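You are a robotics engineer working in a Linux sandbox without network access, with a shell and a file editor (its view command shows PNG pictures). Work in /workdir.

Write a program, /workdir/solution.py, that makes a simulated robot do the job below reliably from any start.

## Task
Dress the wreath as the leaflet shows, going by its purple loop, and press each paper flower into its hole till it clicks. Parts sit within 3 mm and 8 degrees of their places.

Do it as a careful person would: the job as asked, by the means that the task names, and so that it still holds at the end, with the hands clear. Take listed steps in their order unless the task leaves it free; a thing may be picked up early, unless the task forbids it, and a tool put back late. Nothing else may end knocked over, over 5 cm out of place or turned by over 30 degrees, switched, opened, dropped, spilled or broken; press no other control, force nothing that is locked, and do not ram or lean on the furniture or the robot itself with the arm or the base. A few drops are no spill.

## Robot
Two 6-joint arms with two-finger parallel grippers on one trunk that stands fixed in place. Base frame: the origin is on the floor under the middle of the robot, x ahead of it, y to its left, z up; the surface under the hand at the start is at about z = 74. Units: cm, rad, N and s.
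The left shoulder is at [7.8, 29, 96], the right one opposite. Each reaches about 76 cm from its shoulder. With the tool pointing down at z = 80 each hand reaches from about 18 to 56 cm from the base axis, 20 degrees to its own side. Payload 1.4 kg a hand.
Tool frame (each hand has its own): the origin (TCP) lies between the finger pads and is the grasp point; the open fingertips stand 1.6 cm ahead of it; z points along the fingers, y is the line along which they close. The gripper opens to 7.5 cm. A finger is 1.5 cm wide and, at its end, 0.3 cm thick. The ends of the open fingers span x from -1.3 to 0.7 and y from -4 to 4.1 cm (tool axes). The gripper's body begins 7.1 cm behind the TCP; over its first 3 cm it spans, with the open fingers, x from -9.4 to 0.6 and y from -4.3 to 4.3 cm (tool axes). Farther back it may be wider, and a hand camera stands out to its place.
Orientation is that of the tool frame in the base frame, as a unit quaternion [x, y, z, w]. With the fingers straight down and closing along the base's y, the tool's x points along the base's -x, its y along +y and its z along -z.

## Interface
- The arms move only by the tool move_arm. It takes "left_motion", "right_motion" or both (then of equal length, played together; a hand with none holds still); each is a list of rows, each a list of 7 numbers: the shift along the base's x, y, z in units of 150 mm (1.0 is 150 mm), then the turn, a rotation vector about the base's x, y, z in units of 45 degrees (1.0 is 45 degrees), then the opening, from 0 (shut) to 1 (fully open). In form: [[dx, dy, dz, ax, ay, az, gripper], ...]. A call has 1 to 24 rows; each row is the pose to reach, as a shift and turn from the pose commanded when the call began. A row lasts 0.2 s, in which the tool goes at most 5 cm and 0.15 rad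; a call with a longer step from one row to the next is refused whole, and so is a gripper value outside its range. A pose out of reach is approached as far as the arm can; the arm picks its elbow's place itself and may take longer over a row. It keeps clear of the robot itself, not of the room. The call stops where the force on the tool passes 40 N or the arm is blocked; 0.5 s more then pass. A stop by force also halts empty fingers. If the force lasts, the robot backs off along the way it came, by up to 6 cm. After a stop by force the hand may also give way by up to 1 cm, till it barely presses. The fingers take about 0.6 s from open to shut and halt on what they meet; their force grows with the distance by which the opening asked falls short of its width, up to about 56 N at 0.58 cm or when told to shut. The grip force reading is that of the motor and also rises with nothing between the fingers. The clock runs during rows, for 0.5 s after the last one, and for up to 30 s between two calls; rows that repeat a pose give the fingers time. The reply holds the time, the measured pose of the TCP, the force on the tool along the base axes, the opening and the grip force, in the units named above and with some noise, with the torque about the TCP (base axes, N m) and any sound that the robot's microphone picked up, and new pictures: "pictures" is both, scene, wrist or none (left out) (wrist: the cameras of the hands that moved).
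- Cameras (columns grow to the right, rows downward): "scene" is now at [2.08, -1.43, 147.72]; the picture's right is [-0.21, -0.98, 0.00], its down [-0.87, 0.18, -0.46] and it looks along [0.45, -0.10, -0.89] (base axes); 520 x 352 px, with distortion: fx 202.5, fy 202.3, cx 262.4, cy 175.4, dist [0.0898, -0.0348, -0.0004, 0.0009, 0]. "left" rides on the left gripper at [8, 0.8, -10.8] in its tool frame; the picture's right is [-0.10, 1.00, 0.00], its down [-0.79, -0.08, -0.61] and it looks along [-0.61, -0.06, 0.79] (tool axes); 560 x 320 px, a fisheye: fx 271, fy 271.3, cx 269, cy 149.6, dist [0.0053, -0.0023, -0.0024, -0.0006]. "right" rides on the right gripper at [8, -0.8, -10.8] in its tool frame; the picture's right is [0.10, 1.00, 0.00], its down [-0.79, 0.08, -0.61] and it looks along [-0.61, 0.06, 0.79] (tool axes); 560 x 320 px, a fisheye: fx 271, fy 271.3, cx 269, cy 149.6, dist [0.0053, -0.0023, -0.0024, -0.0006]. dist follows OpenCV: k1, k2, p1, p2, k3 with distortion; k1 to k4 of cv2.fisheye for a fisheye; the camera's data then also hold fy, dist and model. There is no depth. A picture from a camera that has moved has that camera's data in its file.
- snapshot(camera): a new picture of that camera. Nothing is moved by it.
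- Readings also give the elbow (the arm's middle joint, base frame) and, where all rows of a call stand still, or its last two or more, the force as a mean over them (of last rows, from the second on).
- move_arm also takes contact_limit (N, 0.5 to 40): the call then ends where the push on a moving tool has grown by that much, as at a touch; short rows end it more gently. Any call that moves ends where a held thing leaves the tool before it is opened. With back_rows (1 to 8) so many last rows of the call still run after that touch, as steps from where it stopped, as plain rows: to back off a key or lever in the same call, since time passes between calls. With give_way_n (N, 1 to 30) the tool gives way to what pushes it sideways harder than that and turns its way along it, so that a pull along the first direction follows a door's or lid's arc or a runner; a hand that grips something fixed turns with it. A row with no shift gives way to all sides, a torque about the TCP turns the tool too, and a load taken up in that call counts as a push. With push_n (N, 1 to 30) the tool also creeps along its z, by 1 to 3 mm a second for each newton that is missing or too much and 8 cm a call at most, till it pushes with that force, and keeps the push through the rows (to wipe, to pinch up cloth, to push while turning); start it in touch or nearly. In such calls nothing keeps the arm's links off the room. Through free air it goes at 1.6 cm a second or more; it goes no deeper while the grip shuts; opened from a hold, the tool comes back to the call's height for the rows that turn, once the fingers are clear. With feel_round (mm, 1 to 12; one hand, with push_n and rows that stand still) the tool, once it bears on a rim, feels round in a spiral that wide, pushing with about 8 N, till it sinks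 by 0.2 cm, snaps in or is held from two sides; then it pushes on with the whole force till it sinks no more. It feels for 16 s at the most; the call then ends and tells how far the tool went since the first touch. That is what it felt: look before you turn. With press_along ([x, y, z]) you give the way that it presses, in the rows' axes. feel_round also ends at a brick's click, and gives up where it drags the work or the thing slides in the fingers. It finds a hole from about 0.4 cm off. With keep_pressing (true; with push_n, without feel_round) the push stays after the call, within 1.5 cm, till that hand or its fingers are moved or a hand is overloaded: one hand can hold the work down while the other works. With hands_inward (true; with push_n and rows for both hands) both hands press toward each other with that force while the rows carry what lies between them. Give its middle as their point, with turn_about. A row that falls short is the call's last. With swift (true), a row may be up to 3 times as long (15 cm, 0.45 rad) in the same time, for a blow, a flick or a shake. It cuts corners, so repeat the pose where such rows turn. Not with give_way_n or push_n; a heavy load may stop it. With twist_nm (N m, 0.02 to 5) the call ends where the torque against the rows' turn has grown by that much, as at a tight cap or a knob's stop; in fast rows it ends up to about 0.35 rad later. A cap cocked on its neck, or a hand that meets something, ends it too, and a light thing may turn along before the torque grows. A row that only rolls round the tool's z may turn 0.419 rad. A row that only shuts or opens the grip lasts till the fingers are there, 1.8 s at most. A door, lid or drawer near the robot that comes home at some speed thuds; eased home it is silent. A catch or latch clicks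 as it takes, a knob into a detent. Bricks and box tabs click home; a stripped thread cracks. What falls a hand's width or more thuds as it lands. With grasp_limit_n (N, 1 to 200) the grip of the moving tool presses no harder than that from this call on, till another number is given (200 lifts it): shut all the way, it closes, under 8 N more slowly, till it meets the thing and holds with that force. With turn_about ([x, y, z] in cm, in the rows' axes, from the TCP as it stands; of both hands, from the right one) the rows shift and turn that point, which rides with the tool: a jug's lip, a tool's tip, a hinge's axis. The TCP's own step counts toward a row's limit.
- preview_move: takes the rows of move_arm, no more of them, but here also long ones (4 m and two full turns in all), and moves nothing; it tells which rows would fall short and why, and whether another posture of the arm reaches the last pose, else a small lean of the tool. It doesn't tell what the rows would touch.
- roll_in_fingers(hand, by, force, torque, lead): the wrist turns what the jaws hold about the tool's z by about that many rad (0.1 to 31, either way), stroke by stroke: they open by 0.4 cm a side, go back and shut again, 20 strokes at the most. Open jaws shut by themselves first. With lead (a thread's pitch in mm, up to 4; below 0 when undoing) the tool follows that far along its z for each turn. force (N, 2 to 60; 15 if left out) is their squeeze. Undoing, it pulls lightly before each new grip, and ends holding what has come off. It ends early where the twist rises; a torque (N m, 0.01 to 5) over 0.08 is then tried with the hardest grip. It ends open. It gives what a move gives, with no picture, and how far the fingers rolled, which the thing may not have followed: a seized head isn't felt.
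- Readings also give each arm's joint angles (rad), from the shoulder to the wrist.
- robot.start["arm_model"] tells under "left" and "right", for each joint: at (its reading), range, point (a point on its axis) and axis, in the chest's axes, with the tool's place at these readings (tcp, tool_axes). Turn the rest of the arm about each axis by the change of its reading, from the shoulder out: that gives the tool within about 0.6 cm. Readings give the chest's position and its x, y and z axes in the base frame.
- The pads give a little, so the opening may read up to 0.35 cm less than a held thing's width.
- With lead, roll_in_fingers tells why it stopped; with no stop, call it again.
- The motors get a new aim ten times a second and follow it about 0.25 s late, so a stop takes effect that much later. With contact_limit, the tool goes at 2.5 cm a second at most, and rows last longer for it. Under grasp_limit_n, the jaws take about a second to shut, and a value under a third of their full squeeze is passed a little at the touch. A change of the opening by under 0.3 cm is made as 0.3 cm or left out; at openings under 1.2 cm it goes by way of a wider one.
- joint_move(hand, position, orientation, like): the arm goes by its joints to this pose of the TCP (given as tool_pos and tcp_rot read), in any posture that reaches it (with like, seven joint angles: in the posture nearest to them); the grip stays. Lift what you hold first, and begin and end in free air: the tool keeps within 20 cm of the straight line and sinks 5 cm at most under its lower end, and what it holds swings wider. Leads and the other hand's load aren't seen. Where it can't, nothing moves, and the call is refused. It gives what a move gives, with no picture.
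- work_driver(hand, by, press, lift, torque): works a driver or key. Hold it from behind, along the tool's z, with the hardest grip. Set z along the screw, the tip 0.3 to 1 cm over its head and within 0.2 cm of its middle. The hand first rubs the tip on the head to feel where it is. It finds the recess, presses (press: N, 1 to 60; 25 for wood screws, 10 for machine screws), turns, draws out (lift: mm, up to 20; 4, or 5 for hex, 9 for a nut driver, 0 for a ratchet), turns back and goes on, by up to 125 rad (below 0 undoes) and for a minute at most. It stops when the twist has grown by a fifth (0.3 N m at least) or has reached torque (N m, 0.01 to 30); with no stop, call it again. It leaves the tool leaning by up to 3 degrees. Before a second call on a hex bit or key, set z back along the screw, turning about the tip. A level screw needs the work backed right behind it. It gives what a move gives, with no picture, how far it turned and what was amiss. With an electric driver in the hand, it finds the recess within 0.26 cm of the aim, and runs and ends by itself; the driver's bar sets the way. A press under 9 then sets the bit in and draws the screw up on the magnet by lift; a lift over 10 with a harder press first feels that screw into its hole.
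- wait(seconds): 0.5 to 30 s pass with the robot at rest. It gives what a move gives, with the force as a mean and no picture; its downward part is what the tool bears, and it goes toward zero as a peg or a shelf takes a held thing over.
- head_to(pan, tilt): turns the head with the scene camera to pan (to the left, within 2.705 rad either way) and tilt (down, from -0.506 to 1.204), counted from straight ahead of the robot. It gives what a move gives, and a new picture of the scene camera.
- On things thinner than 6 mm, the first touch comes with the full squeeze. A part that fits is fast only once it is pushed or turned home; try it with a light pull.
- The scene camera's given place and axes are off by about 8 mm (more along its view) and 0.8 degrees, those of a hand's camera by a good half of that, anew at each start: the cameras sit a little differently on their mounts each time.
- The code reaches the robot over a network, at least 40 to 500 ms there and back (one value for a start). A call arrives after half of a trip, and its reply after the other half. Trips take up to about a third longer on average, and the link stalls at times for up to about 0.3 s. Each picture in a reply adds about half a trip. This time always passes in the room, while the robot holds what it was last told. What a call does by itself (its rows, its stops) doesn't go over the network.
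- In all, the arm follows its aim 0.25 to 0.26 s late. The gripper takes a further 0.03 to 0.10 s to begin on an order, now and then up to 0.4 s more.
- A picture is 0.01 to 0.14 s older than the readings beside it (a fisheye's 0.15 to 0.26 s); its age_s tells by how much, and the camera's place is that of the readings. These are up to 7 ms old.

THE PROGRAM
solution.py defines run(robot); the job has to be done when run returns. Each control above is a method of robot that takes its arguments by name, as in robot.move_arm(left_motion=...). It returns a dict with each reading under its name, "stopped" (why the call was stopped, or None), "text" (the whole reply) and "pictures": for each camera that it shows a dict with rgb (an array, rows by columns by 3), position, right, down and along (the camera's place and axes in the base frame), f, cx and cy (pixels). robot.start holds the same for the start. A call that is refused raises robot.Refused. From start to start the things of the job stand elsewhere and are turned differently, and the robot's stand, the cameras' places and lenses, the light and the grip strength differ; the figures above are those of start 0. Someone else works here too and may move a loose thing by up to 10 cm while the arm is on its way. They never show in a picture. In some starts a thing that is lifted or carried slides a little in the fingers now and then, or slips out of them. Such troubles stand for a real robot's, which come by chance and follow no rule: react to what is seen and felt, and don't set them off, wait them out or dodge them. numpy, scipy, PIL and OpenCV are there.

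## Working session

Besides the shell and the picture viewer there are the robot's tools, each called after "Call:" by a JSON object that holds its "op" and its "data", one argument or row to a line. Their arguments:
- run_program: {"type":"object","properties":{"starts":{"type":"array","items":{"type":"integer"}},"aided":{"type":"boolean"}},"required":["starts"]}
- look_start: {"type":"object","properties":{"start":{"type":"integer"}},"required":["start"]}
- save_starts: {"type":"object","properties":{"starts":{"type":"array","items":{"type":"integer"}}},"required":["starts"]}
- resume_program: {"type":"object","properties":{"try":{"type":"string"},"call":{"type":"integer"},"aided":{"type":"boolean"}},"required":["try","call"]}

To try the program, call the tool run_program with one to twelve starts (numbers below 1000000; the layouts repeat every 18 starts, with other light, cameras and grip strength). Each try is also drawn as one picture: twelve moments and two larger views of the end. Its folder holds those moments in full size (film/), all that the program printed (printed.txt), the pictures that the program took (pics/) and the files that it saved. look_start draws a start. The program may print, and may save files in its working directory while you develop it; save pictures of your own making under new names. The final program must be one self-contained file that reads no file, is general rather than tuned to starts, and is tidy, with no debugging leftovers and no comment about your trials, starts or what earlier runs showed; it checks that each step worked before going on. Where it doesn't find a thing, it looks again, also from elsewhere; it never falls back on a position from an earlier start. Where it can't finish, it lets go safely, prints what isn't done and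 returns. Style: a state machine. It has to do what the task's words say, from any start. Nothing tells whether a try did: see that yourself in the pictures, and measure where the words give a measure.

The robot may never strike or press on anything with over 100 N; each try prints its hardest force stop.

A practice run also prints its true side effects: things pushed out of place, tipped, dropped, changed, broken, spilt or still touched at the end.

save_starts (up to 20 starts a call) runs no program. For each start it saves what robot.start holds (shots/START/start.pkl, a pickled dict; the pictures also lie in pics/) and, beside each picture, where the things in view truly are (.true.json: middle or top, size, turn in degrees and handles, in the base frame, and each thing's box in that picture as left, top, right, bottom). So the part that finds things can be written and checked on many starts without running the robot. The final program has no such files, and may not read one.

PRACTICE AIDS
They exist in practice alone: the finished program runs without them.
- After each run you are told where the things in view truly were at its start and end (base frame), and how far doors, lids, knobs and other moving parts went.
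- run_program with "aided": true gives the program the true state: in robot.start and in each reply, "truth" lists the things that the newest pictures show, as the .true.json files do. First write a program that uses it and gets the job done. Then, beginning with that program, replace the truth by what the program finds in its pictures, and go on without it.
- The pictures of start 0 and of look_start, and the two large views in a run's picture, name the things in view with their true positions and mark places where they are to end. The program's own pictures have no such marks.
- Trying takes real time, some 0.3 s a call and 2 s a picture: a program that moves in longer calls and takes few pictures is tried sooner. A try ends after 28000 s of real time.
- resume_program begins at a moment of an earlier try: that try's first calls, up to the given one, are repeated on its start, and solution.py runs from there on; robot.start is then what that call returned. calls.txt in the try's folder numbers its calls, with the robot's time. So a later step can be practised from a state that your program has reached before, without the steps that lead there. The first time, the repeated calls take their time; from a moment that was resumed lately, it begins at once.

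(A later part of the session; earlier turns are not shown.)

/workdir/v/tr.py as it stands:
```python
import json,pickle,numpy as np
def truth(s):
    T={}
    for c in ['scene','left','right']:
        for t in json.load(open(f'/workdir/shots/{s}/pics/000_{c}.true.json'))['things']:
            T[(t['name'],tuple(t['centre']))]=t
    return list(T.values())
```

```bash
cd /workdir; cat src/p7*.py src/p8*.py
```

```text
# ---------------------------------------------------------------- what is known of the table

@dataclass(eq=False)
class Flower:
    """A flower on the table, or in the tool's frame while it is held."""

    colour: str
    waist: np.ndarray  # the middle of its widest ring
    axis: np.ndarray = None  # from peg to bloom; None till a hand's camera has seen it
    tries: int = 0

    @property
    def kind(self):
        return KINDS[self.colour]

    @property
    def tip(self):
        return self.waist - self.kind.waist * self.axis

    def distance(self, points):
        kind, d = self.kind, points - self.waist
        if self.axis is None:
            return norm(d) - kind.width / 2 - 0.4
        along = d @ self.axis
        out = norm(d - along[..., None] * self.axis)
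        return np.minimum(beyond(out - kind.width / 2 + 0.8, np.abs(along - 0.25) - 0.2) - 0.8,
                          beyond(out - 0.6, np.abs(along + kind.waist / 2) - kind.waist / 2))


def beyond(*past):
    """Distance from a block, given how far a point lies past each of its bounds."""
    past = np.stack(past, -1)
    return norm(np.maximum(past, 0)) + np.minimum(past.max(-1), 0)


def box_distance(box, points):
    q = np.abs((points[..., :2] - box[:2]) @ rot(2, box[2])[:2, :2]) - box[3:5]
    return beyond(q[..., 0], q[..., 1], points[..., 2] - box[5])


def body_distance(points):
    """Distance from the plate that carries the arms, and from their shoulders."""
    x, y, z = points[..., 0], np.abs(points[..., 1]), points[..., 2]
    return np.minimum(beyond(x - 16.3, y - 42, z - 87.3), beyond(np.hypot(x - 6, y - 30) - 6, z - 102))


def resting_height(kind, tilt):
    """Height of a flower's waist over a level on which it rests at this tilt."""
    out, along = kind.width / 2 * np.abs(np.sin(tilt)), np.cos(tilt)
    return np.max([kind.waist * along, out, 0.85 * out - (kind.height - kind.waist) * along], 0)


class World:
    """Where the wreath, the flowers and the other things are."""

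    def __init__(self):
        self.ring = self.pattern = self.table = self.allowed = None
        self.boxes, self.boards, self.flowers, self.decoys = [], [], [], []
        self.seated = set()

    @property
    def holes(self):
        return hole_places(self.ring)

    def free_holes(self, colour):
        return [k for k in range(HOLES) if self.pattern[k] == colour and k not in self.seated]

    def in_hole(self, k):
        return Flower(self.pattern[k], self.holes[k] + (KINDS[self.pattern[k]].waist - PEG) * UP, UP)

    def missing(self):
        return HOLES - len(self.seated) - len(self.flowers)

    def ground(self, xy):
        """Height of the table or of the board under these points."""
        level = np.full(xy.shape[:-1], TABLE_Z)
        for board in self.boards:
            level[box_distance(np.r_[board, BOARD_HALF, 1], lifted(xy, 0)) < 0] = BOARD_TOP
        return level

    def distance(self, points):
        """Distance from the nearest thing on the table, exact up to a few cm."""
        gap = points[..., 2] - TABLE_Z
        for box in self.boxes:
            gap = np.minimum(gap, box_distance(box, points) - 1)
        low = points[..., 2] < TABLE_Z + 10
        points, least = points[low], gap[low]
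        ring = beyond(np.abs(norm(points[:, :2] - self.ring[:2]) - 11.5) - 4, points[:, 2] - RING_TOP - 0.1)
        loop = np.r_[placed(self.ring, np.array([[16.5, 0]]))[0], self.ring[2], 2, 2, RING_TOP - 0.4]
        for box in [loop] + [np.r_[board, BOARD_HALF, BOARD_TOP] for board in self.boards]:
            least = np.minimum(least, box_distance(box, points))
        for flower in self.flowers + [self.in_hole(k) for k in self.seated]:
            near = (np.abs(points[:, 0] - flower.waist[0]) < 8) & (np.abs(points[:, 1] - flower.waist[1]) < 8)
            least[near] = np.minimum(least[near], flower.distance(points[near]))
        gap[low] = np.minimum(least, ring)
        return gap

    def settle(self, flower, ray):
        """Draw a flower, as fitted along this line of sight, to the nearest pose in which it can rest."""
        kind, tilt = flower.kind, np.arccos(flower.axis[2])
        rest = min((0, kind.lying, kind.sideways, np.pi), key=lambda rest: abs(rest - tilt))
        level = RING_TOP if norm((self.holes - flower.waist)[:, :2]).min() < 1 else self.ground(flower.waist[None, :2])[0]
        height = level + resting_height(kind, rest) - PEG * (rest == 0 and level > TABLE_Z) - flower.waist[2]
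        if abs(rest - tilt) < 0.3:
            flower.axis = direction(rest, bearing(flower.axis))
            flower.waist = flower.waist + ray * 0.6 * height / ray[2] * (abs(height) < 0.9)

    def note_furnishings(self, view):
        table, tall, self.boxes = find_furnishings(view, self.ring)
        self.table = STEP * cv2.distanceTransform(table, cv2.DIST_L2, 3)
        front = np.roll(table, -int(8 / STEP), 0) * (PLAN[..., 0] < self.ring[0])  # the robot may hide the front edge
        self.allowed = cv2.erode(table | front, disc(3)) > cv2.dilate(tall, disc(2))

    def note_blooms(self, view):
        """Bring the loose flowers up to date. Those that the scene camera misses give way to new ones."""
        seated = [self.in_hole(k) for k in self.seated]
        ranks = {flower: 9 if view.arm else 0.2 for flower in self.flowers}
        unseen = list(self.flowers)
        for strength, colour, place in find_blooms(view, self.allowed):
            def offset(flower):
                return norm(view.on_level(view.project(flower.waist), place[2]) - place) + 9 * (flower.colour != colour)

            if (any(offset(flower) < 2 for flower in seated) or sum(norm((decoy - place)[:2]) < 2 for decoy in self.decoys) > 1
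                    or (view.arm and norm(place - view.position) > 40)):
                continue
            flower = min(unseen, key=offset, default=None)
            if flower and offset(flower) < 3:
                unseen.remove(flower)
                if offset(flower) > 1.5:
                    flower.axis = None
            else:
                flower = Flower(colour, place)
            if flower.axis is None:
                flower.waist = place
            ranks[flower] = max(ranks.get(flower, 0), strength)
        ranked = sorted(ranks, key=ranks.get, reverse=True)
        self.flowers = [flower for colour in KINDS
                        for flower in [f for f in ranked if f.colour == colour][:len(self.free_holes(colour))]]

    def note_boards(self, view):
        dots = board_marks(view)[1]
        self.boards = [sharpen_board(dots, board) for board in self.boards]

    def note_eyelets(self, view, k):
        """Fit the ring to the eyelets in a close view. Gives the place of one hole, or None if the ring is elsewhere."""
        seen = view.on_level(find_eyelets(view), RING_TOP)
        seen = seen[norm(seen - view.position) < 32]
        free = np.array([j for j in range(HOLES) if j not in self.seated])
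        numbers = free[norm(seen[:, None] - self.holes[free]).argmin(1)]
        near = norm(seen - self.holes[numbers]) < 2
        if near.sum() <= (~near).sum():
            return None
        seen, numbers, before = seen[near], numbers[near], self.ring
        self.ring = least_squares(lambda x: np.r_[(hole_places(x)[numbers] - seen).ravel() / 0.2, (x - before) * [1, 1, 15]],
                                  before, loss="soft_l1").x
        offsets = seen - self.holes[numbers]
        weights = (norm(offsets) < 0.6) / (1 + norm(seen - self.holes[k]) ** 2) + 1e-6
        return self.holes[k] + weights @ offsets / weights.sum()


def see_hold(view, hold):
    """The held flower as the hand's camera shows it, and how clearly its peg shows."""
    p, R = view.arm.pose()
    glimpse = Glimpse(view, hold.colour, p + R @ hold.waist, reaches=[0])

    def moved(x):
        return Flower(hold.colour, hold.waist * [1, 0, 1] + x[:3], turn(x[3:]) @ hold.axis, hold.tries)

    def misses(x):
        flower = moved(x)
        return np.r_[(glimpse.draw(p + R @ flower.waist, R @ flower.axis) - glimpse.seen).ravel(), x * [7, 50, 7, 10, 36, 10]]

    return see_peg(view, moved(least_squares(misses, np.zeros(6), max_nfev=15, ftol=1e-3).x))


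def see_peg(view, hold):
    """The held flower with its tip moved onto the line of sight to it, and how clearly the peg shows."""
    p, R = view.arm.pose()
    tip = p + R @ hold.tip
    pixel, strength = locate_peg(view, tip, R @ hold.axis)
    if strength < 0.3:
        return hold, strength
    shift = (view.position + view.rays(pixel) * norm(tip - view.position) - tip) @ R
    axis = unit(hold.axis - shift * [0, 1, 0] / hold.kind.waist)
    return Flower(hold.colour, hold.tip + shift + hold.kind.waist * axis, axis, hold.tries), strength


def peg_shows(view, hold):
    """Whether the end of the held flower's peg is still in sight."""
    p, R = view.arm.pose()
    pixels = view.project(p + (hold.tip + np.linspace(0.1, 0.4, 4)[:, None] * hold.axis) @ R.T)
    return sample(view.tints["wood"] + view.tints["shade"], pixels).mean() > 0.5


class Probing:
    """Where a hole may lie from where it is seen: ahead along the line of sight, and aside."""

    SPOTS = np.stack(grid(np.arange(-1, 1.01, 0.04), np.arange(-0.4, 0.41, 0.04)), -1)
    CAUGHT = 0.9 / (1 + np.exp(np.minimum((norm(SPOTS[:, None] - SPOTS) - 0.17) / 0.04, 30)))

    def __init__(self):
        self.odds = np.exp(-0.5 * norm(self.SPOTS / [0.35, 0.12]) ** 2)

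    def aim(self):
        return self.SPOTS[np.argmax(self.CAUGHT @ self.odds)]

    def missed(self, spot, height, slope):
        """The peg met the ring at this spot. A peg that seems to stop above it is farther from the camera than thought."""
        self.odds *= 1 - self.CAUGHT[norm(self.SPOTS - spot).argmin()]
        self.odds *= 0.1 + np.exp(-0.5 * ((height + 0.15 + slope * self.SPOTS[:, 0]) / 0.15) ** 2)


# ---------------------------------------------------------------- planning

# The hand as balls. A finger's rows are x, z and radius; the palm's are x, y, z and radius.
FINGER = np.array([[0.5, 1.4, 0.2], [-0.3, 1.4, 0.2], [0.45, 0, 0.35], [-1.3, 0, 0.35], [0.3, -1.5, 0.55], [-1.2, -1.5, 0.55],
                   [-2.7, -1.5, 0.55], [0.1, -3.2, 0.75], [-2.1, -3.2, 0.75], [-4.1, -3.2, 0.75], [0, -5.5, 0.9],
                   [-3, -5.5, 0.9], [-6.2, -5.5, 0.9]])
PALM = np.array([[x, y, -8.5, 1.8] for x in (-0.8, -4.4, -7.8) for y in (-3, 3)] + [[-4.4, 0, -16.6, 4], [3.5, 0, -12, 1.3]])

# Costs have no unit: a comfortable pose costs about 1.
HOPELESS = 16
DETOUR = 6  # laying a flower down to take it anew
SLANTS = np.radians(np.arange(20, 57, 6))  # angles between the fingers and a flower's axis at which its peg shows
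HOVER = 5.5

Grasp = namedtuple("Grasp", "p R opening cost numbers")


def balls(arm, a, p, R, opening):
    """Centres and radii of balls that fill the hand and the wrist."""
    parts = np.vstack([np.c_[FINGER[:, 0], side * FINGER[:, 2], FINGER[:, 1:]] for side in (1, -1)]
                      + [PALM, [8.7, 0.8 * arm.sense, -11.7, 2.3]])
    sides = np.r_[np.repeat([1, -1], len(FINGER)), np.zeros(len(PALM) + 1)]
    local = parts[:, :3] + np.asarray(opening)[..., None, None] / 2 * np.outer(sides, [0, 1, 0])
    pitch_joint, wrist = np.moveaxis(arm.chain.joints(a)[..., 1:, :], -2, 0)
    motor = wrist - 5.5 * (rot(2, a[..., 0]) @ rot(1, a[..., 1:4].sum(-1)))[..., 0]
    centres = np.concatenate([p[..., None, :] + local @ np.swapaxes(R, -1, -2), np.stack([motor, pitch_joint], -2)], -2)
    return centres, np.r_[parts[:, 3], 3.2, 4]


def pinch(gap, scale=0.35):
    """The cost of passing this close."""
    return np.exp(-np.maximum(gap, 0) / scale) + 2 * np.maximum(-gap, 0) / scale


def joint_cost(arm, a):
    room = np.minimum(a - arm.chain.limits[:, 0], arm.chain.limits[:, 1] - a) / [0.15, 0.15, 0.4, 0.15, 0.15, 0.15]
    return 3 * (np.clip(1 - room, 0, 1) ** 2).sum(-1) + HOPELESS * (room.min(-1) < 0.05) + np.maximum(-room, 0).sum(-1)


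def body_cost(arm, a, opening, margin=0.0):
    """The robot keeps clear of itself by its own readings, so these count here."""
    centres, radii = balls(arm, a, *arm.chain.forward(a), opening)
    return 4 * pinch((body_distance(centres) - radii).min(-1) - margin, 0.5)


def pose_cost(world, arm, p, R, opening, margin=0.0):
    """How hard these poses are to reach, and how close to other things they bring the hand."""
    a = arm.solve(p, R)
    cost = joint_cost(arm, a) + 2 * norm(arm.pose(a)[0] - p)
    for failed in arm.failures:
        cost += 4 * np.exp(-norm(a - failed) ** 2 / 0.1)
    near = cost < 2 * HOPELESS
    a, opening = a[near], np.broadcast_to(opening, cost.shape)[near]
    centres, radii = balls(arm, a, p[near], R[near], opening)
    cost[near] += 0.7 * pinch(world.distance(centres) - radii - margin).sum(-1) + body_cost(arm, a, opening, margin)
    return np.where(near, cost, cost + HOPELESS)


def sight_cost(world, target, eye, reaches, width):
    """What stands between a camera and what it is to see."""
    points = target[..., None, :] + np.array(reaches)[:, None] * unit(eye - target)[..., None, :]
    return pinch(np.minimum(world.distance(points), body_distance(points)) - width).max(-1)


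def plan_route(world, arm, goal, hold):
    """Angles on the way to a goal: straight through joint space, bowed where that would come too close."""
    def path(bow, t):
        return arm.angles + t[:, None] * (goal - arm.angles) + (4 * t * (1 - t))[:, None] * bow[..., None, :]

    def cost(bow):
        a = path(bow, np.linspace(0.04, 0.96, 14))
        p, R = arm.pose(a)
        centres, radii = balls(arm, a, p, R, arm.opening)
        gaps = (np.min([centres[..., 2] - TABLE_Z - 6] + [box_distance(box, centres) - 2 for box in world.boxes], 0) - radii).min(-1)
        total = joint_cost(arm, a) + body_cost(arm, a, arm.opening, 1.0)
        if hold:
            tip = p + R @ hold.tip
            gaps = np.minimum(gaps, tip[..., 2] - TABLE_Z - 6)
            total += 0.3 * pinch(on_plan(world.table, tip[..., :2]) - 3, 2) + 0.1 * np.maximum(tip[..., 2] - TABLE_Z - 10, 0)
        return (total + 4 * pinch(gaps, 0.6)).mean(-1) + 2 * norm(bow)

    bow = np.zeros((1, 6))
    if cost(bow)[0] > 0.3:
        bow = np.vstack([bow, search(cost, [-0.3, -0.6, -0.6, -0.6, -0.5, -0.5], [0.3, 0.3, 0.6, 0.6, 0.5, 0.5], 300)[0]])
    bow = bow[cost(bow).argmin()]
    return path(bow, np.array([0.15, 0.35, 0.6, 0.85]) if bow.any() else np.zeros(0))


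VIEW_BOUNDS = np.array([[-0.7, -0.9, -2, -0.35, -0.35, 14], [1.3, 0.9, 2, 0.35, -0.05, 40]])


def viewing(arm, target, x):
    """Tool poses and lines of sight for rows of pitch, swing, roll, the target's place in the picture and its range."""
    R = rot(2, bearing(target - arm.chain.base)) @ rot(1, np.pi - x[..., 0]) @ rot(0, x[..., 1]) @ rot(2, x[..., 2])
    place, axes = arm.camera_mount()
    ray = apply(R @ axes, unit(lifted(x[..., 3:5], 1)))
    return target - x[..., 5:] * ray - R @ place, R, ray


def view_cost(world, arm, p, R):
    return pose_cost(world, arm, p, R, arm.FULL_OPENING, 1.5) + pinch((p + 1.6 * R[..., 2])[..., 2] - TABLE_Z - 8)


def plan_view(world, arm, target, distance, other_ray=None):
    """Angles for a look at a place: from above, or across an earlier line of sight."""
    def cost(x):
        p, R, ray = viewing(arm, target, x)
        aim = 3 * (1 + ray[:, 2]) if other_ray is None else 6 * (ray @ other_ray - 0.65) ** 2 + 6 * (ray[:, 2] + 0.75) ** 2
        return (view_cost(world, arm, p, R) + aim + ((x[:, 5] - distance) / 10) ** 2
                + sight_cost(world, target, target - ray, [5, 7, 10], 1.5) + 0.15 * norm(arm.solve(p, R) - arm.angles))

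    return arm.solve(*viewing(arm, target, search(cost, *VIEW_BOUNDS)[0])[:2])


def plan_calibration(world, arm, count=7):
    """Angles for looks at the whole ring, as unlike each other as can be."""
    low, high = VIEW_BOUNDS * [0.8, 0.7, 0.8, 0.4, 1, 0] + [[0, 0, 0, 0, 0.08, 23], [0, 0, 0, 0, -0.15, 36]]
    p, R, ray = viewing(arm, lifted(world.ring[:2], RING_TOP), RANDOM.uniform(low, high, (4000, 6)))
    a = arm.solve(p, R)[(view_cost(world, arm, p, R) < 0.4) & (ray[:, 2] < -0.6) & (p[:, 2] > TABLE_Z + 11)]
    chosen = [a[norm(a - a.mean(0)).argmin()]]
    while len(chosen) < count:
        chosen.append(a[norm((a[:, None] - np.array(chosen)) * [2, 2, 2, 1, 1, 0.7]).min(1).argmax()])
    return sorted(chosen, key=lambda angles: angles[5])


def holding(hold, heading, tilt=0.0):
    """Tool axes that tilt the held flower toward a heading, about the closing line."""
    side = unit([0, 1, 0] - hold.axis[1] * hold.axis)
    return rot(2, heading) @ rot(1, tilt) @ np.array([np.cross(side, hold.axis), side, hold.axis])


def plan_insertion(world, arm, hold):
    """The cost, the hole and the heading of the best way to set this flower into the wreath."""
    free = world.free_holes(hold.colour)
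    numbers, heading = grid(free, np.radians(np.arange(0, 360, 4)))
    hole, R = world.holes[numbers], holding(hold, heading)
    p, opening = hole - PEG * UP - R @ hold.tip, hold.kind.width + 0.8
    above = arm.solve(p + (HOVER + PEG) * UP, R)
    sight = arm.camera_mount()[0] - hold.tip
    cost = (pose_cost(world, arm, p, R, opening) + 0.5 * joint_cost(arm, above) + 0.2 * (above[:, 4] ** 2 + above[:, 5] ** 2)
            + 0.7 * sight_cost(world, hole, hole + R @ sight, [3, 4, 5, 6.5], 0.3)
            + 0.5 * ((np.arccos(unit(sight) @ hold.axis) - 0.98) / 0.1) ** 2 + (hold.axis[1] / 0.3) ** 2)
    other = next(other for other in arm.link.arms.values() if other is not arm)
    best = np.argmin(cost - 0.15 * np.maximum(norm(hole - other.chain.base) - 45, 0))  # leave it the holes that suit it
    return cost[best], numbers[best], heading[best]


def insertion_costs(world, arm, colour):
    """What setting a flower of this colour would cost, for each of the SLANTS."""
    holds = (Flower(colour, np.array([0, 0, 0.6]), direction(np.pi - slant, np.pi)) for slant in SLANTS)
    return np.array([plan_insertion(world, arm, hold)[0] for hold in holds])


def slant_of(axis):
    """The angle from the fingers to a held flower's peg, positive toward the camera."""
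    return np.arctan2(-axis[..., 0], -axis[..., 2])


def detour_cost(outlook, kind, slant):
    """The cost of going on by way of the table: from most grips a flower can be laid on its peg, else on its side."""
    def laying(tilt):
        return np.minimum(np.abs(slant - tilt - 0.1), np.abs(slant + tilt - 0.1)) ** 2 / 0.3

    best = min(costs.min() for costs in outlook.values())
    return best + DETOUR + np.minimum(laying(kind.lying + 0.2), DETOUR / 2 + laying(kind.sideways))


def withdrawn(p, R):
    """Where the hand waits before it goes down to a pose."""
    return p + 6.3 * unit(UP - R[..., 2])


def plan_grasp(world, arm, flower, outlook, near=None):
    """The best grasp, with what follows it. Its numbers are heading, lean, side tilt, opening, offset and depth."""
    def pose(x):
        R = rot(2, x[..., 0]) @ rot(0, x[..., 2]) @ rot(1, np.pi - x[..., 1])
        return flower.waist - apply(R[..., 1:], x[..., 4:]), R

    def cost(x):
        p, R = pose(x)
        axis = flower.axis @ R
        slant, above = slant_of(axis), arm.solve(withdrawn(p, R), R)
        rest = np.minimum(np.interp(slant, SLANTS, outlook[arm], 99, 99) + 99 * (np.abs(axis[:, 1]) > 0.4),
                          detour_cost(outlook, flower.kind, slant))
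        return (pose_cost(world, arm, p, R, x[:, 3]) + 0.5 * (joint_cost(arm, above) + body_cost(arm, above, x[:, 3])) + rest
                + 6 * np.tanh(2 * axis[:, 1] ** 2) + 2 * x[:, 4] ** 2 + 3 * (x[:, 5] - 0.6) ** 2 + 2 * x[:, 2] ** 2)

    radial = bearing(flower.waist - arm.chain.base)
    low = np.array([radial - 2.5, -0.75, -0.4, flower.kind.width + 0.5, -0.6, 0.3])
    high = np.array([radial + 2.5, 1.05, 0.4, arm.FULL_OPENING, 0.6, 1.3])
    if near:
        reach = np.array([0.25, 0.15, 0.15, 2, 1, 1])
        low, high = np.maximum(low, near.numbers - reach), np.minimum(high, near.numbers + reach)
    x, value = search(cost, low, high, 600 if near else 5000)
    return Grasp(*pose(x), x[3], value, x)


def plan_lay_down(world, arm, hold, outlook):
    """The cost and the pose of laying the held flower where it can be taken in a better grip."""
    kind = hold.kind

    def pose(x):
        R = holding(hold, x[..., 2], x[..., 3])
        level = world.ground(x[..., :2])
        waist = lifted(x[..., :2], level + resting_height(kind, x[..., 3]))
        p = waist - R @ hold.waist
        lowest = p[..., 2] + 1.6 * R[..., 2, 2] - 0.7 * np.abs(R[..., 2, 0]) - 3 * np.abs(R[..., 2, 1])
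        return p + np.maximum(level + 0.3 - lowest, 0.1)[..., None] * UP, R, level

    def cost(x):
        p, R, level = pose(x)
        on_peg = np.abs(x[:, 3]) < 1.45
        tilt = np.where(on_peg, kind.lying, kind.sideways)
        waist = lifted(x[:, :2], level + resting_height(kind, tilt))
        around = lifted(x[:, None, :2] + circle([0.1, 3.6], 8), level[:, None] + 1.5)
        uneven = np.abs(world.distance(around) - 1.5).sum(1) + pinch(on_plan(world.table, x[:, :2]) - 5, 1.5) * 3
        slant = np.where(on_peg, x[:, 4], kind.sideways - 0.3)
        again = stance(x[:, 2] + np.pi * (x[:, 3] < 0), slant - tilt)
        rest = np.min([pose_cost(world, taker, waist - 0.8 * again[..., 2], again, kind.width + 2)
                       + np.where(on_peg, np.interp(slant, SLANTS, costs), DETOUR + costs.min())
                       for taker, costs in outlook.items()], 0)
        return (pose_cost(world, arm, p, R, kind.width + 1.2) + 0.5 * joint_cost(arm, arm.solve(p + 6 * UP, R)) + rest + uneven
                + ((np.abs(x[:, 3]) - tilt) / 0.2) ** 2 + 0.015 * norm(p - arm.pose()[0]))

    x0, y0 = arm.chain.base[:2]
    slant, found = slant_of(hold.axis), []
    for sign in (1, -1):
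        tilts = np.clip(np.sort(sign * (slant - np.array([-0.7, 0.9]))), 0.6, 2.2)
        if np.ptp(tilts) > 0.05:
            tilts = np.sort(sign * tilts)
            found.append(search(cost, [20, y0 - 55, -np.pi, tilts[0], SLANTS[0]], [x0 + 58, y0 + 55, np.pi, tilts[1], SLANTS[-1]], 12000))
    x, value = min(found, key=lambda result: result[1])
    return value, *pose(x)[:2]
```

```bash
cd /workdir; cat src/p9*.py; cat v/s5.py v/load.py v/pics.py v/s1.py
```

```text
# ---------------------------------------------------------------- the job

class Job:
    """A state machine. Each state is a method that returns the next one, or None at the end."""

    HEAD_POSES = ((0, 1.05), (0, 0.8), (0.3, 0.95), (-0.3, 0.95))
    PARKED = np.array([1.25, -0.1, 1.5, 1.5, 0, 0])
    GRIP_FORCE = 20
    MOST_TRIES = 8

    def __init__(self, robot):
        self.link, self.world = Link(robot), World()
        self.arms = list(self.link.arms.values())
        self.scene_shift = np.zeros(3)
        self.sweeps = 0
        self.flower = self.hold = None
        self.glimpses = []
        self.outlook = self.grasp = self.hole = self.heading = self.clicks = None

    # Steps that the states share.

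    def travel(self, arm, goal, rest=3):
        arm.go(goal, plan_route(self.world, arm, goal, self.hold if arm is self.arm else None), rest)
        return np.abs(arm.angles - goal).max() < 0.1

    def park(self, arm):
        goal = self.PARKED * [arm.sense, 1, 1, 1, 1, 1]
        for _ in range(3):
            if np.abs(arm.angles - goal).max() < 0.1 or self.travel(arm, goal, rest=0):
                return
            self.rise(arm, 6)

    def rise(self, arm, by):
        """Straight up, or up and back where the arm is at full stretch."""
        p, _ = arm.pose()
        back = unit((arm.chain.base - p) * [1, 1, 0])
        return any(arm.line(p + by * (UP + share * back), step=1.5, rest=2) for share in (0, 0.5))

    def scene(self):
        view = View(self.link.call("snapshot", camera="scene")["pictures"]["scene"])
        view.position += self.scene_shift
        return view

    def look_at(self, target, distance, other_ray=None):
        self.travel(self.arm, plan_view(self.world, self.arm, target, distance, other_ray))
        return self.arm.look()

    def update_ring(self, view):
        ring = find_ring(view, self.world.ring)
        if ring is not None:
            if abs(wrap(ring[2] - self.world.ring[2])) < 0.12:
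                ring[2] = self.world.ring[2]  # the hands' cameras know it better
            self.world.ring = ring

    def calibrate(self, arm):
        """Find the arm's errors from looks at the ring. Gives the ring's pose, or None."""
        views = []
        for angles in plan_calibration(self.world, arm):
            self.travel(arm, angles, rest=4)
            views.append(arm.look())
        self.park(arm)
        sights = [(view, *found) for view in views if (found := number_eyelets(view, self.world.ring[2]))]
        if len(sights) < 5:
            return None
        ring, misfit = fit_arm(arm, sights, find_fingertips(views))
        return ring if misfit < 1.8 else None

    def holds(self):
        """Whether the fingers have a bloom between them."""
        return self.arm.opening > self.hold.kind.width - 1.5

    def over(self, point):
        """The tool's pose that holds the flower upright with its tip at a point."""
        R = holding(self.hold, self.heading)
        return point - R @ self.hold.tip, R

    def let_go(self):
        self.hold = None
        self.arm.set_grip(self.arm.opening + 1.1, rest=2)
        self.rise(self.arm, 7)
        return self.survey

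    # The states.

    def prepare(self):
        """Find the wreath, read the leaflet and calibrate the arms."""
        world = self.world
        for arm in self.arms:
            arm.resume()
            self.park(arm)
        for pan, tilt in self.HEAD_POSES:
            view = View(self.link.call("head_to", pan=pan, tilt=tilt)["pictures"]["scene"])
            world.ring = find_ring(view)
            world.pattern = None if world.ring is None else read_leaflet(view, world.ring)
            if world.pattern:
                break
        else:
            print("Could not find the wreath and read the leaflet.")
            return None
        self.link.call("head_to", pan=self.HEAD_POSES[0][0], tilt=self.HEAD_POSES[0][1])
        world.note_furnishings(self.scene())
        shifts = []
        for arm in self.arms:
            for _ in range(3):
                ring = self.calibrate(arm)
                self.update_ring(self.scene())
                if ring is not None:
                    shifts.append(ring[:2] - world.ring[:2])
                    world.ring[2] = ring[2]
                    break
            else:
                print(f"Could not calibrate the {arm.side} arm.")
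                return None
        shifts = [shift for shift in shifts if norm(shift) < 3.5]
        self.scene_shift[:2] = np.mean(shifts, 0) if shifts else 0
        view = self.scene()
        self.update_ring(view)
        world.note_furnishings(view)
        return self.survey

    def survey(self):
        """With the arms out of the way, see where everything is and choose the next flower."""
        world = self.world
        self.hold, self.glimpses = None, []
        for arm in self.arms:
            self.park(arm)
        view = self.scene()
        self.update_ring(view)
        world.boards = find_boards(view, world.table > 0)
        world.note_blooms(view)
        if world.missing() and self.sweeps < 4:
            return self.sweep
        flowers = [flower for flower in world.flowers if flower.tries < self.MOST_TRIES]
        if not flowers:
            return None

        def ranges(points):
            return np.array([norm((points - arm.chain.base)[..., :2]) for arm in self.arms])

        def delay(flower):  # the remote holes come first, while the hand can still lean low over the near ones
            holes = ranges(world.holes[world.free_holes(flower.colour)])
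            remotest = holes[:, holes.min(0).argmax()]
            return 0.2 * ranges(flower.waist)[remotest.argmin()] - remotest.min() + 15 * flower.tries - 20 * (flower is self.flower)

        self.flower = min(flowers, key=delay)
        holes = ranges(world.holes[world.free_holes(self.flower.colour)])
        self.arm = self.arms[np.argmin(np.maximum(ranges(self.flower.waist), 45) + 0.3 * holes.min(1))]
        return self.inspect if self.flower.axis is None else self.plan

    def sweep(self):
        """Look for the flowers that the head cannot see, beginning at the table's front edge."""
        world = self.world
        self.sweeps += 1
        for x, y in ((20, 8), (20, 34), (world.ring[0], 0), (world.ring[0], 30), (world.ring[0] + 16, 25)):
            for self.arm in self.arms:
                if world.missing():
                    world.note_blooms(self.look_at(np.array([x, world.ring[1] + self.arm.sense * y, RING_TOP]), 25))
                    self.park(self.arm)
        return self.survey

    def inspect(self):
        """Find the flower's pose from two close looks."""
        world, flower = self.world, self.flower
        flower.tries += 0.25
        self.glimpses = []
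        for _ in range(2):
            view = self.look_at(flower.waist, 17, self.glimpses[0].ray if self.glimpses else None)
            if not self.glimpses:
                world.note_blooms(view)
                world.note_boards(view)
            self.glimpses.append(Glimpse(view, flower.colour, flower.waist))
            if not self.glimpses[-1].good:
                break
        if self.locate():
            return self.plan
        world.decoys.append(flower.waist)
        world.flowers = [other for other in world.flowers if other is not flower]
        return self.survey

    def locate(self):
        """Fit the flower to the glimpses, true to the last one. False if they show no such flower."""
        flower = self.flower
        if not all(glimpse.good for glimpse in self.glimpses):
            return False
        waist, axis, shifts, likeness = fit_flower(self.glimpses, flower.waist)
        if likeness < 0.6 or norm(shifts).max() > 1.2 or not TABLE_Z < waist[2] < TABLE_Z + 9:
            return False
        flower.waist, flower.axis = waist + shifts[-1], axis
        self.world.settle(flower, self.glimpses[-1].ray)
        return True

    def plan(self):
        """Choose the arm and the grasp."""
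        world, flower = self.world, self.flower
        self.outlook = {arm: insertion_costs(world, arm, flower.colour) for arm in self.arms}
        grasps = {arm: plan_grasp(world, arm, flower, self.outlook) for arm in self.arms}
        arm = min(grasps, key=lambda arm: grasps[arm].cost - 2.5 * (arm is self.arm and bool(self.glimpses)))
        self.grasp = grasps[arm]
        if self.grasp.cost > HOPELESS + 4 * flower.tries:
            flower.tries += 1
            self.flower = None
            return self.survey
        if arm is self.arm and self.glimpses:
            return self.take
        self.park(self.arm)
        self.arm = arm
        return self.inspect if flower.tries < self.MOST_TRIES else self.survey

    def take(self):
        """Look once more from just above the flower, grip it and lift it."""
        world, arm, flower, grasp = self.world, self.arm, self.flower, self.grasp
        arm.grip = min(1.0, grasp.opening / arm.FULL_OPENING)
        arrived = self.travel(arm, arm.solve(withdrawn(grasp.p, grasp.R), grasp.R))
        view, before = arm.look(), flower.waist
        self.glimpses.append(Glimpse(view, flower.colour, before))
        if not self.locate() or norm(flower.waist - before) > 2:
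            flower.axis = None
            flower.tries += 0.5
            return self.survey
        world.note_boards(view)
        grasp = plan_grasp(world, arm, flower, self.outlook, near=grasp)
        arm.grip = min(1.0, grasp.opening / arm.FULL_OPENING)
        if arrived and arm.line(withdrawn(grasp.p, grasp.R), grasp.R) and arm.line(grasp.p, grasp.R, rest=2):
            p, R = arm.pose()
            self.hold = Flower(flower.colour, (flower.waist - p) @ R * [1, 0, 1], flower.axis @ R, flower.tries)
            if norm(p - grasp.p) < 1:
                arm.set_grip(0, rest=6, grasp_limit_n=self.GRIP_FORCE)
                if self.holds():
                    world.flowers.remove(flower)
                    self.rise(arm, 7)
                    return self.carry
        arm.failures.append(arm.solve(grasp.p, grasp.R))
        flower.axis = None
        flower.tries += 1
        return self.let_go()

    def carry(self):
        """See how the flower sits in the fingers, and decide where it goes."""
        if not self.holds():
            return self.let_go()
        self.hold, clarity = see_hold(self.arm.look(), self.hold)
        cost, self.hole, self.heading = plan_insertion(self.world, self.arm, self.hold)
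        if cost < detour_cost(self.outlook, self.hold.kind, slant_of(self.hold.axis)) + 1.5 and self.hold.tries < self.MOST_TRIES:
            return self.approach
        return self.lay_down

    def approach(self):
        """Bring the flower over its hole, and check that neither it nor the wreath has moved."""
        arm, before = self.arm, self.hold
        before.tries += 0.25
        goal = arm.solve(*self.over(self.world.holes[self.hole] + HOVER * UP))
        if not self.travel(arm, goal):
            arm.failures.append(goal)
            before.tries += 1
            return self.carry
        view = arm.look()
        if not self.holds():
            return self.let_go()
        self.hold, clarity = see_hold(view, before)
        if self.hold.axis @ before.axis < np.cos(0.25) or norm(self.hold.waist - before.waist) > 1:
            return self.carry
        return self.thread

    def find_wreath(self):
        """The hole is not where it was: stand aside, and let the head find the wreath."""
        arm, world = self.arm, self.world
        self.hold.tries += 0.75
        self.rise(arm, HOVER)
        aside = lifted(world.ring[:2] + [-4, 34 * arm.sense], TABLE_Z + 13)
        self.travel(arm, arm.solve(aside, stance(bearing(aside - arm.chain.base), 0.3)), rest=0)
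        self.update_ring(self.scene())
        return self.carry

    def thread(self):
        """Set the peg into its hole. It comes down by the shoulder alone, so that the other joints keep their aim."""
        world, arm, probing = self.world, self.arm, Probing()
        self.clicks, hole = self.link.clicks, world.holes[self.hole]
        for _ in range(7):
            swing = arm.jacobian(self.hold.tip)[:, 1]
            if not arm.line(*self.over(hole + 1.1 * swing / swing[2]), step=1.3, rest=2):
                break
            view = arm.look()
            if not self.holds():
                return self.let_go()
            hole = world.note_eyelets(view, self.hole)
            if hole is None:
                return self.find_wreath
            self.hold, clarity = see_peg(view, self.hold)
            if clarity < 0.3:
                break
            sight = hole - view.position
            frame = rot(2, bearing(sight))[:, :2]
            stop = self.stroke(hole + frame @ probing.aim()) - hole
            p, R = arm.pose()
            arm.line(p - (stop[2] + PEG) * UP, step=0.4, rest=2)
            if self.tip()[2] < RING_TOP - 0.55 and not peg_shows(arm.look(), self.hold):
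                return self.press
            probing.missed(stop @ frame, stop[2], -sight[2] / norm(sight[:2]))
            self.rise(arm, hole[2] + 0.8 - self.tip()[2])
        arm.failures.append(arm.angles)
        self.hold.tries += 1
        self.rise(arm, HOVER)
        return self.lay_down

    def tip(self):
        p, R = self.arm.pose()
        return p + R @ self.hold.tip

    def stroke(self, aim):
        """Aim with the wrist and lower the shoulder till the peg is a little past the ring's top. Gives where it stops."""
        arm = self.arm
        for _ in range(2):
            change = np.linalg.solve(arm.jacobian(self.hold.tip)[:, [1, 3, 4]], aim - self.tip())
            arm.land(np.r_[0, 0, 0, change[1:], 0], 0.002)
        arm.dip((aim[2] - 0.7 - self.tip()[2]) / arm.jacobian(self.hold.tip)[2, 1])
        return self.tip()

    def press(self):
        """Press till it clicks. A flower that does not is let go for a moment, so that it stands straight."""
        arm = self.arm
        for _ in range(3):
            for force in (14, 21, 27):
                if self.link.clicks == self.clicks:
                    arm.press(self.hold.tip, -force * np.outer([0.8, 1], UP), rest=3)
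            arm.press(self.hold.tip, -np.outer([8, 0], UP), rest=1)
            if self.link.clicks > self.clicks:
                self.world.seated.add(self.hole)
                return self.let_go()
            arm.set_grip(arm.opening + 0.9, rest=4)
            arm.set_grip(0, rest=6, grasp_limit_n=self.GRIP_FORCE)
        self.flower = self.world.in_hole(self.hole)
        self.flower.tries = self.hold.tries + 1
        self.world.flowers.append(self.flower)
        return self.let_go()

    def lay_down(self):
        """Lay the flower where an arm can take it in a better grip."""
        world, arm, hold = self.world, self.arm, self.hold
        for _ in range(3):
            _, p, R = plan_lay_down(world, arm, hold, self.outlook)
            if self.travel(arm, arm.solve(p + 6.5 * UP, R), rest=1) and (not self.holds() or arm.line(p, R, step=0.8, rest=2)):
                break
            arm.failures.append(arm.solve(p, R))
        if self.holds():
            self.flower = Flower(hold.colour, p + R @ hold.waist, R @ hold.axis, hold.tries + 0.25)
            world.settle(self.flower, -UP)
            world.flowers.append(self.flower)
        return self.let_go()

    def finish(self):
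        """Leave the hands empty and clear, and say what is not done."""
        if self.hold:
            self.lay_down()
        for arm in self.arms:
            self.park(arm)
        left = [k + 1 for k in range(HOLES) if k not in self.world.seated]
        print(f"Not done: holes {left}, counted clockwise from the loop." if left else "Every flower has clicked into its hole.")


def run(robot):
    job = Job(robot)
    state = job.prepare
    for _ in range(600):
        state = state()
        if state is None:
            break
    job.finish()
exec(open('/workdir/v/s1.py').read().split("if __name__")[0])
import time
exec(open('/workdir/dev/exp.py').read())
PAT="yellow pink white red blue yellow white pink yellow red pink yellow white blue red".split()
SV=pickle.load(open('/workdir/v/survey.pkl','rb'))
def make(s):
    r=R0(); r.start=pickle.load(open(f'/workdir/shots/{s}/start.pkl','rb')); link=Link(r); w=World(); T=truth(s)
    w.ring=true_ring([t for t in T if 'leafy' in t['name']][0]); w.pattern=PAT
    w.boxes=[np.array([w.ring[0]+37,w.ring[1]-2,0,12,22,108])]
    return link,w,T
if __name__=='__main__':
  for s in (0,4,6,7,8,13):
    link,w,T=make(s); print(s,w.ring); t0=time.time()
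    for case in ('empty','full'):
        for side,arm in link.arms.items():
            out=[]
            for k in range(15):
                w.seated=set(range(15))-{k} if case=='full' else set()
                w.free_holes=lambda c:[k]
                out.append(min(99,insertion_costs(w,arm,PAT[k]).min()))
            print(f'  {case:5} {side:5}',' '.join('%4.1f'%o for o in out))
    print(time.time()-t0)
import glob,pickle,sys,warnings
for f in sorted(glob.glob('/workdir/src/p*.py')): exec(compile(open(f).read(),f,'exec'))
np.set_printoptions(suppress=True,linewidth=220,precision=2)
sys.path.insert(0,'/workdir/v')
from mont import mont
class R0: pass
def replay(run):
    "yields (index,name,kwargs,reply,link)"
    L=pickle.load(open(run+'/log.pkl','rb')); r0=R0(); r0.start=L[0][2]; link=Link(r0)
    for i,e in enumerate(L):
        r=e[2]
        if 'clock' in r:
            link.state=r
            for a in link.arms.values(): a.update()
        yield i,e[0],e[1],r,link
# python3 v/pics.py run cols scale crop(x0,y0,x1,y1|all) idx...
import sys,pickle,cv2
sys.path.insert(0,'/workdir/v')
from mont import mont
run,cols,sc,crop=sys.argv[1],int(sys.argv[2]),float(sys.argv[3]),sys.argv[4]
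L=pickle.load(open(run+'/log.pkl','rb')); ims=[];lab=[]
idx=[]
for a in sys.argv[5:]:
    idx+=list(range(int(a.split('-')[0]),min(len(L),int(a.split('-')[1])+1))) if '-' in a else [int(a)]
for i in idx:
    for c,p in L[i][2].get('pictures',{}).items():
        im=p['rgb'][...,::-1]
        if crop!='all': x0,y0,x1,y1=map(int,crop.split(',')); im=im[y0:y1,x0:x1]
        ims.append(im.copy()); lab.append(f'{i}{c[0]}')
mont(ims,cols,'/workdir/v/a.png',sc,lab)
exec(open('/workdir/v/load.py').read())
exec(open('/workdir/v/tr.py').read())
def scene(s): return View(pickle.load(open(f'/workdir/shots/{s}/start.pkl','rb'))['pictures']['scene'])
def parked(run,i=5): return View(pickle.load(open(f'/workdir/runs/{run}/log.pkl','rb'))[i][2]['pictures']['scene'])
X,Y=np.meshgrid(np.arange(95,8,-.25),np.arange(80,-80,-.25),indexing='ij')
def top(v,z,im=None): return sample(v.rgb if im is None else im,v.project(np.dstack([X,Y,0*X+z])))
if __name__=='__main__':
    V=[parked('010_start3'),parked('010_start13'),scene(1),scene(6),scene(8),scene(10)]
    mont([top(v,76.2).clip(0,255).astype(np.uint8)[...,::-1].copy() for v in V],2,'/workdir/v/a.png',1.2,list('abcdef'))
    for s in range(18):
        W=[t for t in truth(s) if 'leafy' in t['name']][0]; print(s,W['centre'][:2],W['yaw']+90,end='; ')
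```

```bash
cd /workdir; sed -i '2s/.*/exec(open("\/workdir\/v\/s5.py").read().split("\\nif __name__")[0])/' v/s6.py; head -3 v/s6.py; export OMP_NUM_THREADS=1; (time python3 v/s6.py 0 0 > /tmp/a0.txt 2>&1) & (python3 v/s6.py 0 13 > /tmp/a1.txt 2>&1); wait; cat /tmp/a0.txt /tmp/a1.txt
```

```text
# ideal executor: planner only
exec(open("/workdir/v/s5.py").read().split("\nif __name__")[0])
rng=np.random.default_rng(1)
== 0 [ 38.2  -11.93   0.03] seated 15 relays 3 steps 18
   whi [ 20. -44.] t63 r cost 1.7 lean -29 side 11 sl 34 skew 0 d0.9 gap 0.44@6 -> hole 2 0.1
   red [ 23. -54.] t63 r cost 6.5 lean -5 side 1 sl -68 skew -0 d0.7 gap 0.79@14 -> lay [ 35. -44.  78.] t64 cost 0.9 (0.4s 1.1s)
   red [ 35. -44.] t63 r cost 0.5 lean -31 side 0 sl 32 skew 0 d0.7 gap 0.78@14 -> hole 3 0.1
   blu [ 52. -47.] t0 r cost 0.3 lean 32 side 1 sl 32 skew 1 d0.6 gap 1.51@15 -> hole 4 0.2
   yel [20.  8.] t0 r cost 2.0 lean 38 side 4 sl 38 skew 4 d0.8 gap 1.17@1 -> hole 0 0.9
   red [21. 21.] t102 l cost 10.6 lean -16 side -5 sl -118 skew -1 d1.1 gap 0.39@16 -> lay [44. 16. 78.] t78 cost 2.7 (0.6s 1.2s)
   red [44. 16.] t63 l cost 0.5 lean -31 side 0 sl 32 skew 1 d0.7 gap 0.82@14 -> hole 14 0.2
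   whi [ 50. -54.] t63 r cost 6.5 lean 18 side 0 sl 81 skew 1 d0.8 gap 0.79@13 -> lay [ 35. -45.  78.] t64 cost 1.1 (0.3s 1.1s)
   whi [ 35. -45.] t63 r cost 0.7 lean -31 side -1 sl 32 skew 0 d0.7 gap 0.72@1 -> hole 6 0.3
   pin [ 32. -56.] t0 r cost 1.0 lean 32 side -0 sl 32 skew -0 d0.6 gap 1.44@2 -> hole 1 0.9
   blu [30. 28.] t0 l cost 0.3 lean 32 side 1 sl 32 skew 1 d0.6 gap 1.55@2 -> hole 13 0.2
   yel [43.  8.] t0 l cost 0.5 lean 32 side -2 sl 32 skew -2 d0.6 gap 1.43@15 -> hole 11 0.5
   whi [38. 28.] t63 l cost 2.7 lean -26 side -4 sl 32 skew 23 d0.7 gap 0.51@1 -> hole 12 4.0
   pin [ 49. -33.] t0 r cost 0.3 lean 32 side 1 sl 32 skew 1 d0.7 gap 1.41@15 -> hole 10 0.2
   red [33. 20.] t0 r cost 0.3 lean 32 side 0 sl 32 skew 0 d0.6 gap 1.01@13 -> hole 9 0.2
   yel [ 62. -38.] t0 r cost 1.2 lean 37 side -1 sl 37 skew -1 d0.7 gap 0.67@31 -> hole 8 0.8
   yel [56. 12.] t0 l cost 3.5 lean 26 side 0 sl 26 skew 0 d0.7 gap 1.34@30 -> hole 5 3.4
   pin [56. 21.] t0 l cost 0.8 lean 32 side -0 sl 32 skew -0 d0.6 gap 1.42@2 -> hole 7 0.7
== 13 [38.8  7.2  0. ] seated 15 relays 3 steps 18
   yel [26. 19.] t114 l cost 9.1 lean -24 side -15 sl 90 skew 2 d1.2 gap 0.20@14 -> lay [32. 31. 78.] t58 cost 1.2 (0.6s 1.1s)
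   yel [32. 31.] t59 l cost 0.9 lean -27 side 1 sl 32 skew 0 d0.8 gap 0.74@14 -> hole 11 0.3
   yel [38. 36.] t0 l cost 0.6 lean 32 side -2 sl 32 skew -2 d0.6 gap 0.74@13 -> hole 0 0.4
   red [22. 46.] t63 l cost 0.7 lean -31 side 0 sl 32 skew 1 d0.7 gap 0.78@14 -> hole 14 0.3
   pin [45. 45.] t0 l cost 0.3 lean 32 side -0 sl 32 skew -0 d0.6 gap 1.44@15 -> hole 10 0.2
   whi [ 33. -14.] t100 r cost 8.1 lean -14 side -17 sl 86 skew 0 d1.0 gap 0.29@14 -> lay [ 36. -38.  76.] t63 cost 0.8 (0.6s 1.2s)
   whi [ 36. -38.] t63 r cost 0.6 lean -27 side 0 sl 36 skew 1 d0.7 gap 0.74@14 -> hole 2 0.2
   red [ 18. -11.] t63 l cost 15.8 lean -37 side 2 sl -36 skew -61 d1.1 gap 0.27@1 -> lay [ 41. -19.  78.] t64 cost 1.6 (0.6s 1.1s)
   red [ 41. -19.] t63 r cost 0.4 lean -31 side 1 sl 32 skew 0 d0.7 gap 0.91@14 -> hole 3 0.2
   pin [ 55. -16.] t0 r cost 0.8 lean 32 side 0 sl 32 skew 0 d0.6 gap 1.39@13 -> hole 1 0.7
   blu [45. 35.] t0 l cost 0.3 lean 32 side 0 sl 32 skew 0 d0.6 gap 1.10@0 -> hole 13 0.2
   yel [ 20. -18.] t0 l cost 2.4 lean 38 side 8 sl 38 skew 8 d0.6 gap 0.77@15 -> hole 8 1.5
   blu [ 48. -26.] t0 r cost 0.3 lean 32 side 1 sl 32 skew 1 d0.6 gap 1.18@0 -> hole 4 0.2
   whi [52. 35.] t63 l cost 3.4 lean -22 side 3 sl 38 skew -19 d0.9 gap 0.16@19 -> hole 12 2.2
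   red [34. 45.] t63 l cost 5.0 lean -27 side -14 sl 26 skew 22 d1.0 gap 0.34@1 -> hole 9 3.3
   yel [63. 42.] t0 l cost 0.5 lean 32 side -0 sl 32 skew -0 d0.6 gap 1.86@2 -> hole 5 0.5
   whi [ 45. -35.] t63 r cost 4.2 lean -17 side -0 sl 44 skew 18 d0.6 gap 0.72@1 -> hole 6 6.9
   pin [ 30. -33.] t0 r cost 1.1 lean 32 side 0 sl 32 skew 0 d0.6 gap 1.42@2 -> hole 7 1.0
real	0m14.601s
user	0m14.076s
sys	0m0.236s
```

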